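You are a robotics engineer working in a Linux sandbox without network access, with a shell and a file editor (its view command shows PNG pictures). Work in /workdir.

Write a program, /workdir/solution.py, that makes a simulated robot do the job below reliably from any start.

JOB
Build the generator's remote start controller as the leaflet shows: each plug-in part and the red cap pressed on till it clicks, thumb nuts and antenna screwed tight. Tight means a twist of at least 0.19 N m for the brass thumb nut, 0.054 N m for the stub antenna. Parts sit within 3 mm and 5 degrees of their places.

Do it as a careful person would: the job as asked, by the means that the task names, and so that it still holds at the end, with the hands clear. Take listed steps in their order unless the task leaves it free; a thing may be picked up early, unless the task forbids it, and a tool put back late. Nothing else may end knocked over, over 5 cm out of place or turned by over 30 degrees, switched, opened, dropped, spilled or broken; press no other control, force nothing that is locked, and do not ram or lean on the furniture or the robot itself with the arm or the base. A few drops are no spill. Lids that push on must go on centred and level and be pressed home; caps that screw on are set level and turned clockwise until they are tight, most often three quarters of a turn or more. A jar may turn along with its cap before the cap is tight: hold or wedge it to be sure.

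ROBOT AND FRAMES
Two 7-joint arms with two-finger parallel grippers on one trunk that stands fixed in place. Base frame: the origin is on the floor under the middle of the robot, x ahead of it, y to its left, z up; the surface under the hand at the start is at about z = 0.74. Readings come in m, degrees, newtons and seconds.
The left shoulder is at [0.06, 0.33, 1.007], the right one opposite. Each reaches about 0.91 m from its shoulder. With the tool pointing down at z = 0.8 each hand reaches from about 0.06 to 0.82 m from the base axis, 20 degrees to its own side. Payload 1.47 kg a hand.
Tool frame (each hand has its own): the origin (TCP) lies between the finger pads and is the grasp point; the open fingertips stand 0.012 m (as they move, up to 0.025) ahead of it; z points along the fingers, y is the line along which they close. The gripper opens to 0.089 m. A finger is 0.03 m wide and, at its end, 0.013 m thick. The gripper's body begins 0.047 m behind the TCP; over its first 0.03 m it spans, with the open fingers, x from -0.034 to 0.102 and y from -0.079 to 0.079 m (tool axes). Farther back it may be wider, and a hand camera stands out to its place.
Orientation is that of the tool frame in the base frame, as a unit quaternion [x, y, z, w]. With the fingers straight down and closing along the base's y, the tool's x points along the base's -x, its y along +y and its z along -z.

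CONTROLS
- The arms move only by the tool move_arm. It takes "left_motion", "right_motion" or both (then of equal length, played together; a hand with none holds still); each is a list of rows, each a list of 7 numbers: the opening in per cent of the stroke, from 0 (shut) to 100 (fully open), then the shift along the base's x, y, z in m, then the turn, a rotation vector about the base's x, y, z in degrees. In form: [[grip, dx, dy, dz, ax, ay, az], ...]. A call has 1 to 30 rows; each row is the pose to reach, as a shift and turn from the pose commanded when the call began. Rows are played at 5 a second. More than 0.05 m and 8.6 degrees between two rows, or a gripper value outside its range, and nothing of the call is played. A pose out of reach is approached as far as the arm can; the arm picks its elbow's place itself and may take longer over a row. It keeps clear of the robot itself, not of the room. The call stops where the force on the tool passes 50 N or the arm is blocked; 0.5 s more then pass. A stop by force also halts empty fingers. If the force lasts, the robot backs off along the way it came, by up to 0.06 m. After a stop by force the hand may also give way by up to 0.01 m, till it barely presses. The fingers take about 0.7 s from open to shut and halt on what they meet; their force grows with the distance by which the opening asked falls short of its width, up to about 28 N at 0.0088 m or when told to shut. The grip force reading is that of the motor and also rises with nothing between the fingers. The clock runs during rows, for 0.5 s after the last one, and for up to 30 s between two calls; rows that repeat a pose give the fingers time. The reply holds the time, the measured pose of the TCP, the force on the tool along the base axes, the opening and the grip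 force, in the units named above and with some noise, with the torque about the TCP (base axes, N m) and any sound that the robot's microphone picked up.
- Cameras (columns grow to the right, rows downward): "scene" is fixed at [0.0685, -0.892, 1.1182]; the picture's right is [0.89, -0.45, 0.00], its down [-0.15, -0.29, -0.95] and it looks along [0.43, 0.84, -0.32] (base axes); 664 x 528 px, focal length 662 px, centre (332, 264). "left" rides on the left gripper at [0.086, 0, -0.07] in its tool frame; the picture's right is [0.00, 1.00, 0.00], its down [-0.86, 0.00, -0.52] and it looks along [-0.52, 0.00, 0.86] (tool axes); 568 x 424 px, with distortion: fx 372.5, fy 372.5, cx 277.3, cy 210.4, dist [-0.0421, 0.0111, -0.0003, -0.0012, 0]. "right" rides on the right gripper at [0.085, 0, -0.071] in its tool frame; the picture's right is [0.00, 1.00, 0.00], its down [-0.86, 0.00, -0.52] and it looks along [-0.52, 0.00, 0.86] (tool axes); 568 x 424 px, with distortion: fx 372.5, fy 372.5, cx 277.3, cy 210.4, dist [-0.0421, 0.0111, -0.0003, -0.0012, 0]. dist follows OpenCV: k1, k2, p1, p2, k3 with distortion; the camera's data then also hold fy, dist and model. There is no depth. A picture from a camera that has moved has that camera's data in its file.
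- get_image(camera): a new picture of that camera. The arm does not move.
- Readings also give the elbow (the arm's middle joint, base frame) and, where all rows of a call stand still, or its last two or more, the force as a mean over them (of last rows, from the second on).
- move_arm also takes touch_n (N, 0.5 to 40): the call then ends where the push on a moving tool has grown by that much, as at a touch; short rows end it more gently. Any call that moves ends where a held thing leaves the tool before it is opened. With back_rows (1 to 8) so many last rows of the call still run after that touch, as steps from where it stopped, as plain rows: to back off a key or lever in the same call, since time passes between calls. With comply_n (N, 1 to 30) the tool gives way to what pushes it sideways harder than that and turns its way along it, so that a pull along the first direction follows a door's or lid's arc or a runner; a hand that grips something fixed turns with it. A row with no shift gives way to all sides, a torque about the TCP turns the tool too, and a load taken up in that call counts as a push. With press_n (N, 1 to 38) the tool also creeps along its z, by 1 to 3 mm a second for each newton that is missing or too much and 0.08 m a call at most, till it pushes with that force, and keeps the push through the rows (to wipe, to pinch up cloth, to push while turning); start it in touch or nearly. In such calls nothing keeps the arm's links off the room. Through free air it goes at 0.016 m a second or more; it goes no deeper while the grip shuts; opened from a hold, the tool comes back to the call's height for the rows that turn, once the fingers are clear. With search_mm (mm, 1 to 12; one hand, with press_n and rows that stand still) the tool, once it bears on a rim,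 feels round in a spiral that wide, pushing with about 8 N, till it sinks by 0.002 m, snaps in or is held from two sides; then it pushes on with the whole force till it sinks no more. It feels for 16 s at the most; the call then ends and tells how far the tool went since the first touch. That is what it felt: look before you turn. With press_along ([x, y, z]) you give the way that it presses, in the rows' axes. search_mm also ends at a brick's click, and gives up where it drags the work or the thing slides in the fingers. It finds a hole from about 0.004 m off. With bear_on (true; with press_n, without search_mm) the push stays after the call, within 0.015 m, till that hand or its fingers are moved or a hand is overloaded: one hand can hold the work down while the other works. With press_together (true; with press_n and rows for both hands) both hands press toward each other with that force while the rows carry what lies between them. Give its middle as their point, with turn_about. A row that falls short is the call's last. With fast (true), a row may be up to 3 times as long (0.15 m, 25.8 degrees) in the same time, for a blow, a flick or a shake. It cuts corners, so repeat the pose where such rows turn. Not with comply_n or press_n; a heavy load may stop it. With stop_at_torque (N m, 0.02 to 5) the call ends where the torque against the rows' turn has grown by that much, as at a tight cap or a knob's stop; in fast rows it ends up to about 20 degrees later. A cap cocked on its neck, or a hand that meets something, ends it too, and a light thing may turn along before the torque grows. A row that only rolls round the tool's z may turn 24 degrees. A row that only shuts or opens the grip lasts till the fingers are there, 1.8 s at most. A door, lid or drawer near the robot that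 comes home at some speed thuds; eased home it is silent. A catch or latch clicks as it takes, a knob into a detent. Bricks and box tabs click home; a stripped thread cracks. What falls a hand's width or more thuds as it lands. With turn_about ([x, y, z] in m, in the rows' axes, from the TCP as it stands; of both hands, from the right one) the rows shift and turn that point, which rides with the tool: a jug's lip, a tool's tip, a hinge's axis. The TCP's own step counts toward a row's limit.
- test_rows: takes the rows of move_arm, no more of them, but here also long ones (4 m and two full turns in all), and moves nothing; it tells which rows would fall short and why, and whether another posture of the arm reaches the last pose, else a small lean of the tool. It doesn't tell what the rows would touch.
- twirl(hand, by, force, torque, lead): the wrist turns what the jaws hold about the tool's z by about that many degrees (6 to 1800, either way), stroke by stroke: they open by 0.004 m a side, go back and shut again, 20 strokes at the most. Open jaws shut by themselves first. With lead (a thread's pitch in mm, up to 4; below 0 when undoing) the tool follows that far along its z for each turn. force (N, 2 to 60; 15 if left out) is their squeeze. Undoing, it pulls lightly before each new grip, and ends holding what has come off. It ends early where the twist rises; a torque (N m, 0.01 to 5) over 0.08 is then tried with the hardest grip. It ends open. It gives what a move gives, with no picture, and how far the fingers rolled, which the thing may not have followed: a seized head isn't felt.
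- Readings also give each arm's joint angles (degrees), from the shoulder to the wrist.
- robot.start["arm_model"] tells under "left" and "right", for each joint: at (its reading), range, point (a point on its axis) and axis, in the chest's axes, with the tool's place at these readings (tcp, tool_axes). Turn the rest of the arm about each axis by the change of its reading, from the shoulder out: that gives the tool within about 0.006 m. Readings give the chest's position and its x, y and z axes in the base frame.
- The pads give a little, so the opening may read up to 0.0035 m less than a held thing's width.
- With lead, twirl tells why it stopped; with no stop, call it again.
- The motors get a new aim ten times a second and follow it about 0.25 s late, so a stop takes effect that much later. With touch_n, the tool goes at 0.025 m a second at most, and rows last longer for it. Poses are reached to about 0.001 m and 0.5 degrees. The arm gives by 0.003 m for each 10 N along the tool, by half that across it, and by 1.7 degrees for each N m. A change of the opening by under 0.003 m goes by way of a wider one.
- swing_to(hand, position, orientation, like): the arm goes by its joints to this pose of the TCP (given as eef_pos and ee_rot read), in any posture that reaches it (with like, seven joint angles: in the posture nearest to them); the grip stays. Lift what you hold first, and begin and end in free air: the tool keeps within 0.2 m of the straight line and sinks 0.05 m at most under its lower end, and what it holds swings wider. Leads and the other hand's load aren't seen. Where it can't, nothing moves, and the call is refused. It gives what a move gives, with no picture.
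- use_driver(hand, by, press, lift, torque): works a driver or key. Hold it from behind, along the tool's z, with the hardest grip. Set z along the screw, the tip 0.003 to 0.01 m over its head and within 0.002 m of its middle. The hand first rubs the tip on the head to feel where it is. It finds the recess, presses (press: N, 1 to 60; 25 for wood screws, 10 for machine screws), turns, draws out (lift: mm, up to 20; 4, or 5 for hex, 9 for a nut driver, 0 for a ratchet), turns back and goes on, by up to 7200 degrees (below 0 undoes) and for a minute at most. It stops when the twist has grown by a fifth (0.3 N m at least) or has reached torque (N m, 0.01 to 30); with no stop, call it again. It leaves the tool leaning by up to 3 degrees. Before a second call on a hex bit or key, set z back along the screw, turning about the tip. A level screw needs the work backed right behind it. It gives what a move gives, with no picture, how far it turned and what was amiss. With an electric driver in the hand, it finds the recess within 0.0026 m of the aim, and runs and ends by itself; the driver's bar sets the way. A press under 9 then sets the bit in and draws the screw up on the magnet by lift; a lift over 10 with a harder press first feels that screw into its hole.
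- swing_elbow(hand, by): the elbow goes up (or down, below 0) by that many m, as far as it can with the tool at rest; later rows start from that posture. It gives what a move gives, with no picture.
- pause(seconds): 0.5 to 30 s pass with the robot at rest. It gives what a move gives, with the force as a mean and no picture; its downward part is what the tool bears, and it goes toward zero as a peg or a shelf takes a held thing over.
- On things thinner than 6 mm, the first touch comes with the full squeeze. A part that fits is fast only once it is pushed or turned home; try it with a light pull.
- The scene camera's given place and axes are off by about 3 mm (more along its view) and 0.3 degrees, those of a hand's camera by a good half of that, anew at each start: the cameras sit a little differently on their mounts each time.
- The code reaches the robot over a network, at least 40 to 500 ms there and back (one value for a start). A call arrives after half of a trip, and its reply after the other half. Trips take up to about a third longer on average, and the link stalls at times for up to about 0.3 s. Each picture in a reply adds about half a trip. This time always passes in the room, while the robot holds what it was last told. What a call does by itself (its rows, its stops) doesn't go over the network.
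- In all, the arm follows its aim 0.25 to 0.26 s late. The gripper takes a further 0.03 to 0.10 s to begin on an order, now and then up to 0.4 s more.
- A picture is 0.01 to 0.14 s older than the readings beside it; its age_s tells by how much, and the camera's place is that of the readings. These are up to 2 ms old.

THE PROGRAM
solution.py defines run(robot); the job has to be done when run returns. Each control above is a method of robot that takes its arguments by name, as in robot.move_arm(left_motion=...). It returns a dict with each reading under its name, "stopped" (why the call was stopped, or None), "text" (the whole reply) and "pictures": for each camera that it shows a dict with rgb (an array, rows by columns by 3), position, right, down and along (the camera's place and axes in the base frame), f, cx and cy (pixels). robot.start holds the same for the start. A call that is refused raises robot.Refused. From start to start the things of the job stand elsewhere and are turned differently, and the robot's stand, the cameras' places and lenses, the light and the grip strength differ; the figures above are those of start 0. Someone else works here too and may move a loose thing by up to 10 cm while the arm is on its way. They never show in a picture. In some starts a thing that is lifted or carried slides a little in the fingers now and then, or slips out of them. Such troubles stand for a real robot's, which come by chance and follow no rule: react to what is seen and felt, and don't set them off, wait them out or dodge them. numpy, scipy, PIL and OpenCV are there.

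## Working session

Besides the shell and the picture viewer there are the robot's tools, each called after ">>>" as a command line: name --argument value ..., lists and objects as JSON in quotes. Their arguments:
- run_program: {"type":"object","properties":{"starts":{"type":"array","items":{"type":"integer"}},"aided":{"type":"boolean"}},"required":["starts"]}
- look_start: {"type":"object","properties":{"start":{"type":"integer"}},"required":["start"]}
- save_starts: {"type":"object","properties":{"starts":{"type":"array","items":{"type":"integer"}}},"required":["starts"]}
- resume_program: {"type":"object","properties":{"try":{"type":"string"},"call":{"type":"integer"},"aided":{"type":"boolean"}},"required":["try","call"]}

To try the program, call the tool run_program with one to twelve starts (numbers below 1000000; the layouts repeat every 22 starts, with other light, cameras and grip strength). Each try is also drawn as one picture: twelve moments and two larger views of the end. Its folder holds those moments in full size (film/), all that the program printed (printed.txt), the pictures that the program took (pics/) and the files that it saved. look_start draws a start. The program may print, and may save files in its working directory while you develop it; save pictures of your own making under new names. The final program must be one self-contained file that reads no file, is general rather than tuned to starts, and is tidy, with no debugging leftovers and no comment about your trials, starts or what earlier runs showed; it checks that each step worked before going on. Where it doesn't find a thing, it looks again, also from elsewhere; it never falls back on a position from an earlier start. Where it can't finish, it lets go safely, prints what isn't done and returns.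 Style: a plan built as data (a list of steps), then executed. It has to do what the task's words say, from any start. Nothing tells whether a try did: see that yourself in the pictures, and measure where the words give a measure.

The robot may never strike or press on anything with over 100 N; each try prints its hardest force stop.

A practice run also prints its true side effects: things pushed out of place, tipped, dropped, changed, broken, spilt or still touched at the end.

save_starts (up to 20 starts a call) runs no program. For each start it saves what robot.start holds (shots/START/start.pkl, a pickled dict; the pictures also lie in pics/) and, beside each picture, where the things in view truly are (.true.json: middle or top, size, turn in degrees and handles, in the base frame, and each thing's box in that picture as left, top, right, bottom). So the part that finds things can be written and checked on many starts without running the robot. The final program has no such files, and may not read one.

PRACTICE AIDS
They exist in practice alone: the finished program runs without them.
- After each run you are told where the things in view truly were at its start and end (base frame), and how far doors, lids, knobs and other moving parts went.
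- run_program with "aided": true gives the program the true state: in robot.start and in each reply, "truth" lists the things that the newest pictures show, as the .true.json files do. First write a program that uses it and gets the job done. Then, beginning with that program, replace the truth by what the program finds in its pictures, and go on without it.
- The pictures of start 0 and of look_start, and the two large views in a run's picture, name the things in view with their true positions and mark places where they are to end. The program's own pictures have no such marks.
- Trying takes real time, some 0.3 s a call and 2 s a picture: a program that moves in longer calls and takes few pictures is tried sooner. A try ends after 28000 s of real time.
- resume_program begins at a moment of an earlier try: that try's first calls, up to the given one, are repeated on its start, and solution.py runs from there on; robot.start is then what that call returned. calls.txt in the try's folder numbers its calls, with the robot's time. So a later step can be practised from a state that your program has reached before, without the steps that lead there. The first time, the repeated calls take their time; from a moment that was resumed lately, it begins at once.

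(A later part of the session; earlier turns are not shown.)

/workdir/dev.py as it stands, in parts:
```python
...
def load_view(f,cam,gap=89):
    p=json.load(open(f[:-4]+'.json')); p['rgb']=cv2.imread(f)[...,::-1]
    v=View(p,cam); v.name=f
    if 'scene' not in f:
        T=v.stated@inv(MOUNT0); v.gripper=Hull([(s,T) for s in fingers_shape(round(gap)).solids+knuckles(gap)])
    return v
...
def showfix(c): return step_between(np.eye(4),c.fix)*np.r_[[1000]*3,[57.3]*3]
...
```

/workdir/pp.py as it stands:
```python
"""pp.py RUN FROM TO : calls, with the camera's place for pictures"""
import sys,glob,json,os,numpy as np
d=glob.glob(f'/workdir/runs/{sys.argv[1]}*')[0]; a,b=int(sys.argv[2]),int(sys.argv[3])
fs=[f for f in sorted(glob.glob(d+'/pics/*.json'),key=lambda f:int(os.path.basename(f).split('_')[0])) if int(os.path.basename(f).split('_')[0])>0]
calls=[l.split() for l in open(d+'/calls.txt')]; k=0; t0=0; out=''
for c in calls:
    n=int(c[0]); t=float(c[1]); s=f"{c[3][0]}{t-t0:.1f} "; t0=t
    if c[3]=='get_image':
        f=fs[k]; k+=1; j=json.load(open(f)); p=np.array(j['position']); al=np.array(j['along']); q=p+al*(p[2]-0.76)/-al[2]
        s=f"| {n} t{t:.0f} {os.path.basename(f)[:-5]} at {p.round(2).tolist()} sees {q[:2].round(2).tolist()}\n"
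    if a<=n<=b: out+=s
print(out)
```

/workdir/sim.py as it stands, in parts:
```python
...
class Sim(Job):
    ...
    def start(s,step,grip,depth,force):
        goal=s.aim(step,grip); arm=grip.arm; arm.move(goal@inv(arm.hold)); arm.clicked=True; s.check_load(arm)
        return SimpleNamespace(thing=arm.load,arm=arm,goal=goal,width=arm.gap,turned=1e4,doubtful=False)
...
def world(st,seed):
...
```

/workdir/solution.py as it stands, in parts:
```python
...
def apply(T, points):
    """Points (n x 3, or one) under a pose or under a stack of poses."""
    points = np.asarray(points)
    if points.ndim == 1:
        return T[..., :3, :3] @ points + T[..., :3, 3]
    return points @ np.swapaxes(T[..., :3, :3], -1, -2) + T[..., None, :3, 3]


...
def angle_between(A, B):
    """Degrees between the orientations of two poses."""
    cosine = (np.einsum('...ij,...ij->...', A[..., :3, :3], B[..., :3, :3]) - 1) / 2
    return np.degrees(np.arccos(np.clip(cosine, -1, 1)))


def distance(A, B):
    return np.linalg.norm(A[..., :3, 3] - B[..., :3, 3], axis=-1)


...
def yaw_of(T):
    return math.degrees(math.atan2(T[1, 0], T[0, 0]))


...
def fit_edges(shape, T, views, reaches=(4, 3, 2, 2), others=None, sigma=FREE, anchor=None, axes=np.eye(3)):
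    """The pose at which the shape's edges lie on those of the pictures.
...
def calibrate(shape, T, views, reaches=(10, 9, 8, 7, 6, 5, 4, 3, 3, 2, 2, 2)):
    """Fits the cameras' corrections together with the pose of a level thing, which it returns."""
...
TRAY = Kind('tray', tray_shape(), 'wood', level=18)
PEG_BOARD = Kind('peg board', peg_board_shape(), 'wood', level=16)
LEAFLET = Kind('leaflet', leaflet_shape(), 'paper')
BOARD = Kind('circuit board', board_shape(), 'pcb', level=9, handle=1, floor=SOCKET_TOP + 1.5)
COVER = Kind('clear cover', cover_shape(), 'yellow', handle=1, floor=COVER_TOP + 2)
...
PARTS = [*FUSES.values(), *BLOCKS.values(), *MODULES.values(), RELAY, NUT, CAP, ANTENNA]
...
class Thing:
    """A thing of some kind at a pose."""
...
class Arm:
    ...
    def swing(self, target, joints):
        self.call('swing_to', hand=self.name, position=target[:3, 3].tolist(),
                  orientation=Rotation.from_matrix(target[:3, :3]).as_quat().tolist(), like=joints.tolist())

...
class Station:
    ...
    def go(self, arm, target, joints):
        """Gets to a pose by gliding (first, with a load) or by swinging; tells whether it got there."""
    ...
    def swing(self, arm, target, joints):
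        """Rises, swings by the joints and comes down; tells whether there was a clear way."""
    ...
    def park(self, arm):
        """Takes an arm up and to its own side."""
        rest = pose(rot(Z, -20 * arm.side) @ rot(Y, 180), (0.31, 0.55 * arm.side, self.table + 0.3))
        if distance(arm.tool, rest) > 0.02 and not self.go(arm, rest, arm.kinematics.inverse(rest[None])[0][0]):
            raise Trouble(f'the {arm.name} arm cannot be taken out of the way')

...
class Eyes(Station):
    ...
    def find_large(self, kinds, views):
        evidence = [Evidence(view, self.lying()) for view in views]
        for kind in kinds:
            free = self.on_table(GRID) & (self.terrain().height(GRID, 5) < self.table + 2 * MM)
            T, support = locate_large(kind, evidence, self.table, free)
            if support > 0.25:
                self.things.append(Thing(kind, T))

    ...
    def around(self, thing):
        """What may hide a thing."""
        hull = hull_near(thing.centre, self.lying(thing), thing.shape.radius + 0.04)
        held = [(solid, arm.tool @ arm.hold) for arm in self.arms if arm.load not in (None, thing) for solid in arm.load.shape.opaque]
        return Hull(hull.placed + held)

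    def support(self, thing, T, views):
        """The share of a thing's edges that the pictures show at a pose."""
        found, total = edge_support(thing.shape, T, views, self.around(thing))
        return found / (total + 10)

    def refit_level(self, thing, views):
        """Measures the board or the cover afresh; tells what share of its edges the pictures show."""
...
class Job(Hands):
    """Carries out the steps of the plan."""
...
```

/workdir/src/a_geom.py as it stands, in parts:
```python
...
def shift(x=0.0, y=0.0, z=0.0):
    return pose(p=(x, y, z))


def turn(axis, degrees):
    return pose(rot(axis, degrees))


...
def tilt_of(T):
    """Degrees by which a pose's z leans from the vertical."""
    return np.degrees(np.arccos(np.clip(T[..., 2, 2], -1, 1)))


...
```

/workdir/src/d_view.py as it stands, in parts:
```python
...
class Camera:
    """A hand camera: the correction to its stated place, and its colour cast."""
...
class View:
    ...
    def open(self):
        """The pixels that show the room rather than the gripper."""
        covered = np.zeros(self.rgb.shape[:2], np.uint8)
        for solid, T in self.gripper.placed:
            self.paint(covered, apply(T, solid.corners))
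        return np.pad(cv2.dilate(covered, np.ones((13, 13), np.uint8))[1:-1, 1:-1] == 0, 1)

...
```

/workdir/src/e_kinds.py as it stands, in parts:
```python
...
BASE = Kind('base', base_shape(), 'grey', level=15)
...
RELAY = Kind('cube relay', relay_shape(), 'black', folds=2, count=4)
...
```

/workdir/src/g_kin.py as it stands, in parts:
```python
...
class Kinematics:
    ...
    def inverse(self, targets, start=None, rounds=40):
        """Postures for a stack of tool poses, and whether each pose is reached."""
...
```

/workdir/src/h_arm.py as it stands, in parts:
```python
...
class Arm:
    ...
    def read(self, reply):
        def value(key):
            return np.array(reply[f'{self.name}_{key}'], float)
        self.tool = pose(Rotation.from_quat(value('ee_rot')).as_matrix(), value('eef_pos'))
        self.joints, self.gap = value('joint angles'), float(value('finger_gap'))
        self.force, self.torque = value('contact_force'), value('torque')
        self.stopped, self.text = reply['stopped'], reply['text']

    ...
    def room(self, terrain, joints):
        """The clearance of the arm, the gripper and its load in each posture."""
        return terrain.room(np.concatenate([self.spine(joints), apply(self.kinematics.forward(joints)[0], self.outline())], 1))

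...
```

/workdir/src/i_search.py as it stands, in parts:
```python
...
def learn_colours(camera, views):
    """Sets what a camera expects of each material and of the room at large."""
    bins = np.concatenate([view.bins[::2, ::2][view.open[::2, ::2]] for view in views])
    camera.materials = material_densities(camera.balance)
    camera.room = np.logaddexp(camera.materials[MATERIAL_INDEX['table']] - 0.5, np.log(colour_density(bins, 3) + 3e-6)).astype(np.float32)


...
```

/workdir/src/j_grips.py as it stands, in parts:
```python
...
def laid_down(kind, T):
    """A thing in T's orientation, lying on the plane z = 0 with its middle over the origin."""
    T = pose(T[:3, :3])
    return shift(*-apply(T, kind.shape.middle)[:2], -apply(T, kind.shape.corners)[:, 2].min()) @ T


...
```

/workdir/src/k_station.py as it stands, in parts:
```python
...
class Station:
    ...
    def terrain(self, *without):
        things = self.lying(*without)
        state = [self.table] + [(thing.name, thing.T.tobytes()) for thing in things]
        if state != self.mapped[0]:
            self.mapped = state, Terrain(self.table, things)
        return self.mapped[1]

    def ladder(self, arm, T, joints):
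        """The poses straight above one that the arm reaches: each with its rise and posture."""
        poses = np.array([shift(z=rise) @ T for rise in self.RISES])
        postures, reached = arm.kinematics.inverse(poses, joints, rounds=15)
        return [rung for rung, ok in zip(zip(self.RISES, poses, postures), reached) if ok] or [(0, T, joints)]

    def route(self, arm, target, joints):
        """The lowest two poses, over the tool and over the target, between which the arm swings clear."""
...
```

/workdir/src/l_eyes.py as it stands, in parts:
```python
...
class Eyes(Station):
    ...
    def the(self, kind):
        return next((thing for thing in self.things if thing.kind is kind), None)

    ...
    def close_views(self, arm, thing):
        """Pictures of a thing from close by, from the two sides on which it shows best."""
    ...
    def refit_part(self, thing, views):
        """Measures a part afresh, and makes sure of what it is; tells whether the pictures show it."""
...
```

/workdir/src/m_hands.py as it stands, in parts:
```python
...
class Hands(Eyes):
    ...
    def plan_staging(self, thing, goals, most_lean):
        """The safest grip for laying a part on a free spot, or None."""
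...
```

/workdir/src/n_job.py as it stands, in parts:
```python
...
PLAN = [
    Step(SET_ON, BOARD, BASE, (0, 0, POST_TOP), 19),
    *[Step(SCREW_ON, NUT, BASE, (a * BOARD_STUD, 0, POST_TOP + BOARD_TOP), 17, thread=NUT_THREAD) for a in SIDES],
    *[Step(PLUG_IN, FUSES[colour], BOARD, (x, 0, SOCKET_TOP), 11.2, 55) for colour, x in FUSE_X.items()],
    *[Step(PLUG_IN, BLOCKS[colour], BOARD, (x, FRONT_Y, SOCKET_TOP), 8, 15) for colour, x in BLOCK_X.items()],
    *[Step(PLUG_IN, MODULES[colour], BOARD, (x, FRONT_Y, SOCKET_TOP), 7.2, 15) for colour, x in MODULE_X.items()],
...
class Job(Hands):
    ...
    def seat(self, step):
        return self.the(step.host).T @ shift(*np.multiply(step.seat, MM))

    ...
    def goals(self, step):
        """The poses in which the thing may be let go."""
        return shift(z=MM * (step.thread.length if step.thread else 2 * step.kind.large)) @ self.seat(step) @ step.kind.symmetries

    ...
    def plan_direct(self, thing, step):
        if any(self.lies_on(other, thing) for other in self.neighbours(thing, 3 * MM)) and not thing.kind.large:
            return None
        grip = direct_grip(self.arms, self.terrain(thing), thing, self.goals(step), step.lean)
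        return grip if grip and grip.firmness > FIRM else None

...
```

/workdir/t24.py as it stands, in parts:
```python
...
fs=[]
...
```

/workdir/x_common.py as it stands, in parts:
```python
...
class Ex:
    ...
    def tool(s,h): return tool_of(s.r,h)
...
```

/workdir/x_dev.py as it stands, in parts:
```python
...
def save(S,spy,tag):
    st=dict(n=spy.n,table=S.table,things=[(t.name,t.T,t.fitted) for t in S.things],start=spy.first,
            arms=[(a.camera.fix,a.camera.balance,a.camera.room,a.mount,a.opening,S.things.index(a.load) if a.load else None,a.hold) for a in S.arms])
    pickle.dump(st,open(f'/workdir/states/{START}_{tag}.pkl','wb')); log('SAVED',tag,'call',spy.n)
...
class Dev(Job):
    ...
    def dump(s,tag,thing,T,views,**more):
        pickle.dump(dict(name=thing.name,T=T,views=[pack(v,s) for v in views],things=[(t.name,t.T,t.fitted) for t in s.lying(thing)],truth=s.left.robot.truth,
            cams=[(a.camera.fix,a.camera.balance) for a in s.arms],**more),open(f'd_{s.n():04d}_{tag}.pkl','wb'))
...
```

```bash
cd /workdir; cat > t219.py <<'E'
import sys; args=sys.argv[1:]; sys.argv=sys.argv[:1]
exec(open('sim.py').read().split("for a in sys.argv[1:]")[0])
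def setup():
    S=world(21,0); S.count=0; S.notes=S.left.notes=S.right.notes=[]
    left=None; done=set()
    for k,step in enumerate(PLAN[:15]):
        c=[t for t in S.things if t.kind is step.kind and not t.fitted]
        t=c[0]
        if k==14: left=t; break
        t.T=S.seat(step); t.fitted=t.sure=True
    return S,left
S,relay=setup(); print(relay.name, PLAN[14].kind.name, S.the(BASE).centre)
cam=Camera(); V=[load_view(f'runs/041_start219/pics/{n}_right.png',cam,40) for n in (1029,1032)]
more=[load_view(f,cam) for f in sorted(glob.glob('runs/041_start219/pics/*right.png'))[:14]]
learn_colours(cam,more)
relay.T=shift(0.322,-0.33,0.74)@laid_down(RELAY,turn(Y,90)); relay.sure=True
print(S.refit_part(relay,V),relay.centre,tilt_of(relay.T)); print(relay.T)
pickle.dump(relay.T,open('/tmp/relay219.pkl','wb'))
grip=S.plan_direct(relay,PLAN[14]) or S.plan_staging(relay,S.goals(PLAN[14]),PLAN[14].lean)
arm=grip.arm; tool=grip.start@grip.pose; print(arm.name,180-tilt_of(tool),grip.firmness,grip.slack); print(tool)
S.close_views(arm,relay); arm.gap=arm.opening=grip.width+2*grip.slack
target=shift(z=0.04)@tool
j=arm.kinematics.inverse(tool[None])[0]; j2,ok=arm.kinematics.inverse(target[None],j,rounds=15); print('now',arm.joints,'\nto',j2,ok,'\nlimits',arm.kinematics.limits.T)
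print('ladder',[r[0] for r in S.ladder(arm,target,j2[0])],[r[0] for r in S.ladder(arm,arm.tool,arm.joints)])
print('route',S.route(arm,target,j2[0]) is not None)
for r in S.ladder(arm,target,j2[0]): print(r[0],arm.room(S.terrain(),r[2][None]),r[2])
E
timeout 100 python3 t219.py
```

```text
cube relay cube relay [0.444 0.    0.759]
True [ 0.322 -0.331  0.751] 89.99999999999999
[[-0.    -0.249 -0.968  0.334]
 [ 0.    -0.968  0.249 -0.334]
 [-1.     0.     0.     0.751]
 [ 0.     0.     0.     1.   ]]
right 34.99999999999997 1.2468642502879137 0.006
[[-0.793  0.249  0.555  0.307]
 [ 0.204  0.968 -0.143 -0.327]
 [-0.574  0.    -0.819  0.774]
 [ 0.     0.     0.     1.   ]]
now [-33.703 -27.307  34.884 158.599  18.052  55.172 165.172] 
to [[ -20.315  -31.667   31.515  171.344 -163.879   -4.359   10.568]] [ True] 
limits [[-175. -116. -175.   -3. -175.  -95. -175.]
 [ 175.  118.  175.  181.  175.  178.  175.]]
ladder [0, 0.012, 0.03, 0.06] [0, 0.012, 0.03, 0.06, 0.1, 0.15, 0.21]
route True
0 [0.022] [ -20.315  -31.667   31.515  171.344 -163.879   -4.359   10.568]
0.012 [0.022] [ -19.03   -34.279   30.06   170.54  -165.469   -7.853   11.907]
0.03 [0.022] [ -17.273  -37.62    27.862  169.132 -167.765  -12.747   13.591]
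0.06 [0.022] [ -15.957  -42.27    24.186  166.423 -169.     -20.221   12.47 ]
```

```bash
cd /workdir; python3 pp.py 041_start224 1 1083 | awk '{print}' | grep -n "sees \[0.[45][0-9]*, -0.0[0-9]*\]" | cut -c1-260 | head -70
```

```text
1:s5.9 s2.3 m0.9 | 4 t9 005_right at [0.31, -0.03, 1.13] sees [0.46, -0.03]
21:s5.8 m0.8 | 65 t119 080_left at [0.49, 0.17, 0.95] sees [0.49, -0.0]
24:s34.4 s6.1 m0.8 | 75 t168 092_right at [0.47, -0.11, 0.91] sees [0.58, -0.05]
25:s2.9 m0.8 | 78 t172 096_right at [0.52, 0.05, 0.91] sees [0.57, -0.05]
26:m13.4 s4.3 s1.9 s2.6 m1.6 | 84 t196 104_left at [0.63, 0.01, 0.9] sees [0.57, -0.05]
32:m6.4 m0.9 m0.8 m2.1 m9.5 s0.9 m1.0 m1.2 s3.0 m0.8 | 127 t277 152_left at [0.43, 0.15, 0.99] sees [0.5, -0.02]
42:m1.3 m0.9 m0.8 m1.4 m1.1 m1.8 m1.0 m4.4 m0.8 m1.0 | 238 t657 277_left at [0.52, -0.01, 0.9] sees [0.49, -0.09]
43:m1.7 m0.8 m1.6 m2.9 s0.9 m1.2 m1.3 m0.9 s4.1 m1.0 m1.0 m0.9 m1.7 m1.0 m1.2 m1.1 t5.2 m1.4 m9.5 m0.9 m11.2 m0.9 m11.4 m0.9 m11.6 m0.9 m8.2 m0.9 m9.3 m0.8 m11.2 m0.9 m11.8 m0.9 m10.8 m0.8 m11.2 m0.9 m9.6 m0.8 m11.3 m0.8 m11.6 m0.9 m11.1 m0.9 m7.8 m0.9 m8.4 m0
64:m1.3 m0.8 m0.8 m1.2 m1.1 m1.8 m3.5 m3.3 m1.0 | 441 t1257 492_left at [0.49, 0.0, 0.94] sees [0.49, -0.08]
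65:m1.6 | 443 t1259 494_left at [0.5, -0.01, 0.95] sees [0.5, -0.07]
66:m1.5 | 445 t1260 496_left at [0.49, -0.03, 0.95] sees [0.49, -0.06]
67:m1.4 m0.8 m2.2 m6.8 s0.8 m1.6 s0.9 m1.6 s0.9 m1.0 m1.3 m1.3 s2.6 s2.7 m0.9 m0.8 | 462 t1288 513_left at [0.51, 0.08, 0.93] sees [0.49, -0.04]
68:s5.9 m0.8 | 465 t1295 516_left at [0.38, -0.01, 0.93] sees [0.51, -0.03]
69:m2.5 s1.2 m3.0 m1.6 s0.8 m1.7 s0.9 m1.2 m1.2 s5.9 m0.8 | 477 t1316 529_left at [0.51, 0.09, 0.93] sees [0.49, -0.05]
70:s5.9 m0.9 | 480 t1323 532_left at [0.38, -0.01, 0.93] sees [0.51, -0.03]
98:m1.2 m0.8 m0.9 m1.4 m1.0 m2.0 m3.1 m0.9 m1.0 | 657 t1704 720_left at [0.45, -0.1, 0.91] sees [0.45, -0.01]
102:m1.2 m0.9 m1.4 m1.0 m1.9 m0.9 m4.9 m0.9 m1.0 | 685 t1759 749_right at [0.45, 0.01, 0.92] sees [0.45, -0.07]
114:m1.2 m0.9 m0.8 m1.6 m1.2 m2.0 m4.0 m3.7 m3.7 m1.1 | 768 t1923 834_right at [0.46, -0.02, 0.91] sees [0.55, -0.02]
118:m1.5 m1.6 m1.1 m1.8 m4.8 m4.4 m0.8 m1.1 | 796 t1978 862_right at [0.46, -0.06, 0.91] sees [0.55, -0.07]
123:m4.8 m0.9 m1.5 m8.3 s0.8 m1.0 m1.2 s5.3 m0.9 | 837 t2075 904_left at [0.52, 0.18, 1.03] sees [0.49, -0.03]
134:m1.4 m0.9 m1.4 m5.0 s1.0 m1.0 m1.4 m0.9 m1.1 s1.1 m1.2 m1.7 m1.5 m1.2 m1.2 t5.9 m1.8 m9.2 m0.8 m9.2 m0.9 m9.2 m0.8 m8.7 m0.8 m9.2 m0.9 m8.6 m0.8 m9.2 m0.8 m9.0 m0.9 m8.5 m0.9 m9.0 m0.9 m9.6 m0.8 m6.2 m0.9 m1.8 t13.0 m1.0 m1.3 t13.5 m1.1 m1.6 t6.2 m1.0 m1.6
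143:m2.5 m0.8 m0.8 m1.5 m1.2 m1.8 m3.4 m3.2 m1.1 | 1052 t2670 1124_left at [0.46, -0.05, 0.98] sees [0.59, -0.09]
```

```bash
cd /workdir; cat > mkprobe.py <<'E'
import sys; sys.argv=sys.argv[:1]
src=open('t219.py').read().split("cam=Camera()")[0]; exec(src)
relay.T=pickle.load(open('/tmp/relay219.pkl','rb'))
things=[(t.name,t.T.round(5).tolist(),t.fitted) for t in S.things]
grip=S.plan_direct(relay,PLAN[14]) or S.plan_staging(relay,S.goals(PLAN[14]),PLAN[14].lean)
tool=(grip.start@grip.pose)
probe=f'''
THINGS={things!r}
TOOL=np.array({tool.tolist()!r})
def run(robot):
    job=Job(robot); by={{k.name:k for k in [BASE,TRAY,PEG_BOARD,LEAFLET,BOARD,COVER,*PARTS]}}
    for n,T,f in THINGS:
        t=Thing(by[n],np.array(T)); t.fitted=f; job.things.append(t)
    arm=job.right; plain=arm.call
    def call(control,**a):
        try: r=plain(control,**a)
        except Refusal as e:
            print('REFUSED',control,np.round(a.get('like',0)),str(e)[:260]); raise
        print(control,np.round(a.get('like',0)),'->',arm.joints.round(),arm.tool[:3,3].round(3),arm.stopped); return r
    arm.call=call
    target=shift(z=0.06)@TOOL
    job.park(job.left); job.park(arm)
    j=arm.kinematics.inverse(TOOL[None])[0]; j=arm.kinematics.inverse(target[None],j,rounds=15)[0][0]
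    print('GO',j.round(),job.go(arm,target,j),distance(arm.tool,target),angle_between(arm.tool,target),arm.text[:700])
    job.park(arm)
    try:
        arm.swing(target,j); print('DIRECT',distance(arm.tool,target),angle_between(arm.tool,target))
    except Refusal: pass
    job.park(arm)
'''
open('solution.py','w').write(open('keep/batch4.py').read()+probe)
E
python3 mkprobe.py
```

```text
cube relay cube relay [0.444 0.    0.759]
```

>>> resume_program --try "041_start219" --call 1 --aided true

```text
start 219: the program crashed; ended at 6 s after 0 calls; force stops 0; side effects: none; picture: runs/042_start219/film.png
truly, at the start (base frame, m): circuit board middle [0.432, 0.337, 0.755], turned 97.0 degrees; clear cover middle [0.687, 0.001, 0.785], turned -90.0 degrees; cube relay middle [0.563, -0.472, 0.76], turned 94.0 degrees; cube relay middle [0.644, -0.246, 0.76], turned 172.0 degrees; cube relay middle [0.322, -0.33, 0.751], turned 88.0 degrees; cube relay middle [0.426, -0.49, 0.76], turned 59.0 degrees; yellow blade fuse middle [0.35, -0.43, 0.744], turned 21.0 degrees; green blade fuse middle [0.553, -0.149, 0.75], turned 180.0 degrees; red blade fuse middle [0.746, -0.22, 0.744], turned 162.0 degrees; blue blade fuse middle [0.343, -0.266, 0.744], turned 139.0 degrees; green terminal block middle [0.594, -0.01, 0.753], turned -87.0 degrees; orange terminal block middle [0.643, -0.296, 0.753], turned 112.0 degrees; blue wireless module middle [0.357, -0.364, 0.757], turned -39.0 degrees; red timer module middle [0.487, -0.127, 0.762], turned -120.0 degrees; stub antenna middle [0.716, 0.36, 0.8], turned -114.0 degrees; red mushroom cap middle [0.499, 0.006, 0.77], turned 154.0 degrees
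truly, at the end (base frame, m): circuit board middle [0.432, 0.337, 0.755], turned 97.0 degrees; clear cover middle [0.687, 0.001, 0.785], turned -90.0 degrees; cube relay middle [0.563, -0.472, 0.76], turned 94.0 degrees; cube relay middle [0.644, -0.246, 0.76], turned 172.0 degrees; cube relay middle [0.322, -0.33, 0.751], turned 88.0 degrees; cube relay middle [0.426, -0.49, 0.76], turned 59.0 degrees; yellow blade fuse middle [0.35, -0.43, 0.744], turned 21.0 degrees; green blade fuse middle [0.553, -0.149, 0.75], turned 180.0 degrees; red blade fuse middle [0.746, -0.22, 0.744], turned 162.0 degrees; blue blade fuse middle [0.343, -0.266, 0.744], turned 139.0 degrees; green terminal block middle [0.594, -0.01, 0.753], turned -87.0 degrees; orange terminal block middle [0.643, -0.296, 0.753], turned 112.0 degrees; blue wireless module middle [0.357, -0.364, 0.757], turned -39.0 degrees; red timer module middle [0.487, -0.127, 0.762], turned -120.0 degrees; stub antenna middle [0.716, 0.36, 0.8], turned -114.0 degrees; red mushroom cap middle [0.499, 0.006, 0.77], turned 154.0 degrees
Traceback (most recent call last):
  File "solution.py", line 2628, in run
    job=Job(robot); by={k.name:k for k in [BASE,TRAY,PEG_BOARD,LEAFLET,BOARD,COVER,*PARTS]}
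  File "solution.py", line 1724, in __init__
    self.arms = self.left, self.right = [Arm(robot, name) for name in ('left', 'right')]
                                         ~~~^^^^^^^^^^^^^
  File "solution.py", line 942, in __init__
    self.first_view = self.view(start)
                      ~~~~~~~~~^^^^^^^
  File "solution.py", line 1031, in view
    return View(reply['pictures'][self.name], self.camera, Hull([(solid, self.tool) for solid in gripper]))
                ~~~~~~~~~~~~~~~~~^^^^^^^^^^^
KeyError: 'left'
```

```bash
cd /workdir; cp keep/batch4.py solution.py
```

```text
(no output)
```

```bash
cd /workdir; sed -i "s|    job=Job(robot); by=|    robot.start['pictures']={{h:robot.get_image(camera=h)['pictures'][h] for h in ('left','right')}}\n    job=Job(robot); by=|" mkprobe.py; python3 mkprobe.py; tail -24 solution.py | cut -c1-150 | head -8
cat > t220.py <<'E'
import sys; sys.argv=sys.argv[:1]
exec(open('sim.py').read().split("for a in sys.argv[1:]")[0])
S=world(0,0); S.count=0; S.notes=S.left.notes=S.right.notes=[]
for k,step in enumerate(PLAN[:15]):
    t=[t for t in S.things if t.kind is step.kind and not t.fitted][0]; t.T=S.seat(step); t.fitted=t.sure=True
cover=S.the(COVER); print(cover.centre,yaw_of(cover.T),S.the(BASE).centre,COVER.shape.middle)
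cam=Camera(); fs=sorted(glob.glob('runs/041_start220/pics/*left.png'),key=lambda f:int(os.path.basename(f).split('_')[0]))
first=[load_view(f,cam) for f in fs[1:14]]; learn_colours(cam,first)
base=S.the(BASE); base.T=calibrate(base.shape,base.T,first[-6:]); print(showfix(cam))
def V(*ns): return [load_view(f'runs/041_start220/pics/{n}_left.png',cam,0) for n in ns]
print('level cover as at first',S.refit_level(cover,V(929,932)),cover.centre); T0=cover.T.copy()
pickle.dump((T0,cam.fix),open('/tmp/c220.pkl','wb'))
S.things.remove(cover); S.find_large([COVER],V(947,950,953,956)); cover=S.the(COVER); print('found',cover.centre,yaw_of(cover.T))
for ns in ((959,962),(1018,1021),(1069,1072)):
    v=V(*ns); s=S.refit_level(cover,v); print(ns,'level',round(s,2),cover.centre,yaw_of(cover.T)); T1=cover.T.copy(); others=S.around(cover); t0=time.time()
    for ax in (X,-X,Y,-Y):
      for ang in (4,8):
        T=T1@turn(ax,ang); T=shift(z=0.74-apply(T,cover.shape.corners)[:,2].min())@T
        T=shift(*(apply(T1,cover.shape.high*Z)-apply(T,cover.shape.high*Z))*(1,1,0))@T
        T=fit_edges(cover.shape,T,v,(12,10,8,6,4,3,2,2),others)
        print('  ',ax,ang,round(S.support(cover,T,v),2),apply(T,cover.shape.middle),round(tilt_of(T),1),round(apply(T,cover.shape.corners)[:,2].min(),4))
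    print(time.time()-t0)
E
(timeout 100 python3 t220.py > /tmp/t220.txt 2>&1 &) ; grep -n "^FREE" src/*.py
```

```text
cube relay cube relay [0.444 0.    0.759]

THINGS=[('base', [[0.00095, 1.0, 0.0, 0.4444], [-1.0, 0.00095, 0.0, 0.00023], [0.0, -0.0, 1.0, 0.73741], [0.0, 0.0, 0.0, 1.0]], False), ('circuit boar
TOOL=np.array([[-0.7933241215631499, 0.2491304840123146, 0.5554915301621135, 0.3068410409536625], [0.20407574527339362, 0.9684699282557976, -0.1428953
def run(robot):
    robot.start['pictures']={h:robot.get_image(camera=h)['pictures'][h] for h in ('left','right')}
    job=Job(robot); by={k.name:k for k in [BASE,TRAY,PEG_BOARD,LEAFLET,BOARD,COVER,*PARTS]}
    for n,T,f in THINGS:
        t=Thing(by[n],np.array(T)); t.fitted=f; job.things.append(t)
src/d_view.py:152:FREE = np.array([10 * MM] * 3 + [0.5] * 3)
```

>>> resume_program --try "041_start219" --call 1 --aided true

```text
start 219: the program ran to its end; ended at 33 s after 12 calls; force stops 0; side effects: none; picture: runs/043_start219/film.png
truly, at the start (base frame, m): circuit board middle [0.432, 0.337, 0.755], turned 97.0 degrees; clear cover middle [0.687, 0.001, 0.785], turned -90.0 degrees; cube relay middle [0.563, -0.472, 0.76], turned 94.0 degrees; cube relay middle [0.644, -0.246, 0.76], turned 172.0 degrees; cube relay middle [0.322, -0.33, 0.751], turned 88.0 degrees; cube relay middle [0.426, -0.49, 0.76], turned 59.0 degrees; yellow blade fuse middle [0.35, -0.43, 0.744], turned 21.0 degrees; green blade fuse middle [0.553, -0.149, 0.75], turned 180.0 degrees; red blade fuse middle [0.746, -0.22, 0.744], turned 162.0 degrees; blue blade fuse middle [0.343, -0.266, 0.744], turned 139.0 degrees; green terminal block middle [0.594, -0.01, 0.753], turned -87.0 degrees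; orange terminal block middle [0.643, -0.296, 0.753], turned 112.0 degrees; blue wireless module middle [0.357, -0.364, 0.757], turned -39.0 degrees; red timer module middle [0.487, -0.127, 0.762], turned -120.0 degrees; stub antenna middle [0.716, 0.36, 0.8], turned -114.0 degrees; red mushroom cap middle [0.499, 0.006, 0.77], turned 154.0 degrees
truly, at the end (base frame, m): circuit board middle [0.432, 0.337, 0.755], turned 97.0 degrees; clear cover middle [0.687, 0.001, 0.785], turned -90.0 degrees; cube relay middle [0.563, -0.472, 0.76], turned 94.0 degrees; cube relay middle [0.644, -0.246, 0.76], turned 172.0 degrees; cube relay middle [0.322, -0.33, 0.751], turned 88.0 degrees; cube relay middle [0.426, -0.49, 0.76], turned 59.0 degrees; yellow blade fuse middle [0.35, -0.43, 0.744], turned 21.0 degrees; green blade fuse middle [0.553, -0.149, 0.75], turned 180.0 degrees; red blade fuse middle [0.746, -0.22, 0.744], turned 162.0 degrees; blue blade fuse middle [0.343, -0.266, 0.744], turned 139.0 degrees; green terminal block middle [0.594, -0.01, 0.753], turned -87.0 degrees; orange terminal block middle [0.643, -0.296, 0.753], turned 112.0 degrees; blue wireless module middle [0.357, -0.364, 0.757], turned -39.0 degrees; red timer module middle [0.487, -0.127, 0.762], turned -120.0 degrees; stub antenna middle [0.716, 0.36, 0.8], turned -114.0 degrees; red mushroom cap middle [0.499, 0.006, 0.77], turned 154.0 degrees
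swing_to [-87. -36.  35. 131.  20.  81.  99.] -> [-83. -35.  32. 131.  18.  80. 101.] [ 0.31 -0.55  1.04] None
swing_to [-51. -36.  31. 151. -74.  35.  57.] -> [-52. -36.  32. 151. -74.  35.  56.] [ 0.426 -0.568  1.069] None
REFUSED swing_to [ -18.  -36.   29.  170. -167.  -10.   13.] swing_to was refused: it found no way there; nothing moved
move_arm 0 -> [ -38.  -37.   33.  160. -121.   10.   37.] [ 0.457 -0.392  0.961] None
move_arm 0 -> [ -22.  -38.   20.  172. -140.   -7.  -14.] [ 0.332 -0.322  0.846] None
move_arm 0 -> [ -22.  -38.   20.  172. -140.   -7.  -14.] [ 0.332 -0.322  0.846] None
move_arm 0 -> [ -22.  -38.   20.  172. -140.   -7.  -14.] [ 0.332 -0.322  0.846] None
GO [ -18.  -36.   29.  170. -167.  -10.   13.] False 0.028040645919479114 12.18399689505011 time_s: 26.6
left_eef_pos: [0.3099, 0.5501, 1.0402]
left_ee_rot: [0.175, 0.985, 0.001, 0.002]
left_contact_force: [0.2, 0.2, 0.4]
left_torque: [-0.02, -0.01, 0.01]
left_finger_gap: 0.089
left_grasp_force: 0.0
left_joint angles: [-83.6, -35.4, 32.1, 131.2, 18.4, 80.2, 100.1]
left_elbow: [0.0731, 0.193, 1.2717]
right_eef_pos: [0.3317, -0.3222, 0.8462]
right_ee_rot: [0.21, 0.919, -0.004, 0.334]
right_contact_force: [0.6, -0.2, 1.1]
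right_torque: [0.0, -0.02, -0.02]
right_finger_gap: 0.0888
right_grasp_force: 0.1
right_joint angles: [-21.7, -37.8, 20.0, 172.0, -140.2, -7.0, -13.7]
right_elbow: [-0.0643, -0.2589, 1.2683]
right hand out of reach, approached as far as the arm can: row 1 (row 1: the
swing_to [-54. -37.  27. 151. -60.  37.  42.] -> [-52. -37.  26. 151. -61.  38.  43.] [ 0.377 -0.604  1.059] None
swing_to [-87. -36.  35. 131.  20.  81.  99.] -> [-84. -35.  33. 131.  18.  81. 100.] [ 0.31 -0.55  1.04] None
REFUSED swing_to [ -18.  -36.   29.  170. -167.  -10.   13.] swing_to was refused: it found no way there; nothing moved
```

```bash
cd /workdir; cp keep/batch4.py solution.py; cat /tmp/t220.txt; python3 - <<'E'
from PIL import Image
names=['492_left','496_left','513_left','516_left','529_left','532_left']
ims=[Image.open(f'runs/041_start224/pics/{n}.png').convert('RGB') for n in names]
W=Image.new('RGB',(568*3,424*2))
for k,i in enumerate(ims): W.paste(i,(568*(k%3),424*(k//3)))
W.save('/tmp/a224.png')
E
```

```text
[0.725 0.062 0.783] -86.82946269146613 [0.495 0.05  0.76 ] [0.    0.    0.045]
[-0.701 -2.725  2.264 -0.066  0.229  0.028]
level cover as at first 0.5395220378849319 [0.724 0.063 0.783]
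found [0.654 0.067 0.785] 91.48115169313431
(959, 962) level 0.37 [0.651 0.067 0.785] 91.26459539651559
   [1. 0. 0.] 4 0.36 [0.648 0.067 0.793] 2.4 0.7445
   [1. 0. 0.] 8 0.3 [0.644 0.067 0.795] 7.2 0.7399
   [-1. -0. -0.] 4 0.31 [0.653 0.067 0.792] 3.1 0.7428
   [-1. -0. -0.] 8 0.26 [0.657 0.067 0.797] 5.8 0.7442
   [0. 1. 0.] 4 0.26 [0.653 0.066 0.793] 3.0 0.7411
   [0. 1. 0.] 8 0.21 [0.651 0.06  0.808] 7.3 0.7427
   [-0. -1. -0.] 4 0.32 [0.653 0.068 0.795] 3.1 0.7429
   [-0. -1. -0.] 8 0.21 [0.651 0.07  0.809] 8.2 0.7414
4.4096598625183105
(1018, 1021) level 0.36 [0.654 0.066 0.785] 91.21829182639844
   [1. 0. 0.] 4 0.44 [0.653 0.067 0.793] 5.5 0.7404
   [1. 0. 0.] 8 0.33 [0.649 0.067 0.796] 5.1 0.7436
   [-1. -0. -0.] 4 0.3 [0.657 0.067 0.792] 2.8 0.7425
   [-1. -0. -0.] 8 0.28 [0.659 0.068 0.798] 5.0 0.7455
   [0. 1. 0.] 4 0.25 [0.654 0.066 0.797] 4.3 0.7407
   [0. 1. 0.] 8 0.24 [0.652 0.06  0.809] 8.2 0.7414
   [-0. -1. -0.] 4 0.37 [0.654 0.067 0.797] 3.9 0.7426
   [-0. -1. -0.] 8 0.23 [0.652 0.071 0.809] 7.7 0.7428
5.101851463317871
(1069, 1072) level 0.36 [0.654 0.066 0.785] 91.33470544572872
   [1. 0. 0.] 4 0.42 [0.653 0.067 0.793] 4.8 0.7408
   [1. 0. 0.] 8 0.31 [0.649 0.067 0.795] 5.4 0.7422
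   [-1. -0. -0.] 4 0.3 [0.656 0.067 0.791] 3.0 0.7418
   [-1. -0. -0.] 8 0.28 [0.66  0.067 0.797] 4.2 0.7461
   [0. 1. 0.] 4 0.28 [0.653 0.066 0.797] 4.0 0.7419
   [0. 1. 0.] 8 0.24 [0.652 0.06  0.809] 7.8 0.7429
   [-0. -1. -0.] 4 0.37 [0.654 0.067 0.797] 3.8 0.7436
   [-0. -1. -0.] 8 0.24 [0.652 0.07  0.809] 7.9 0.7423
5.082096576690674
```

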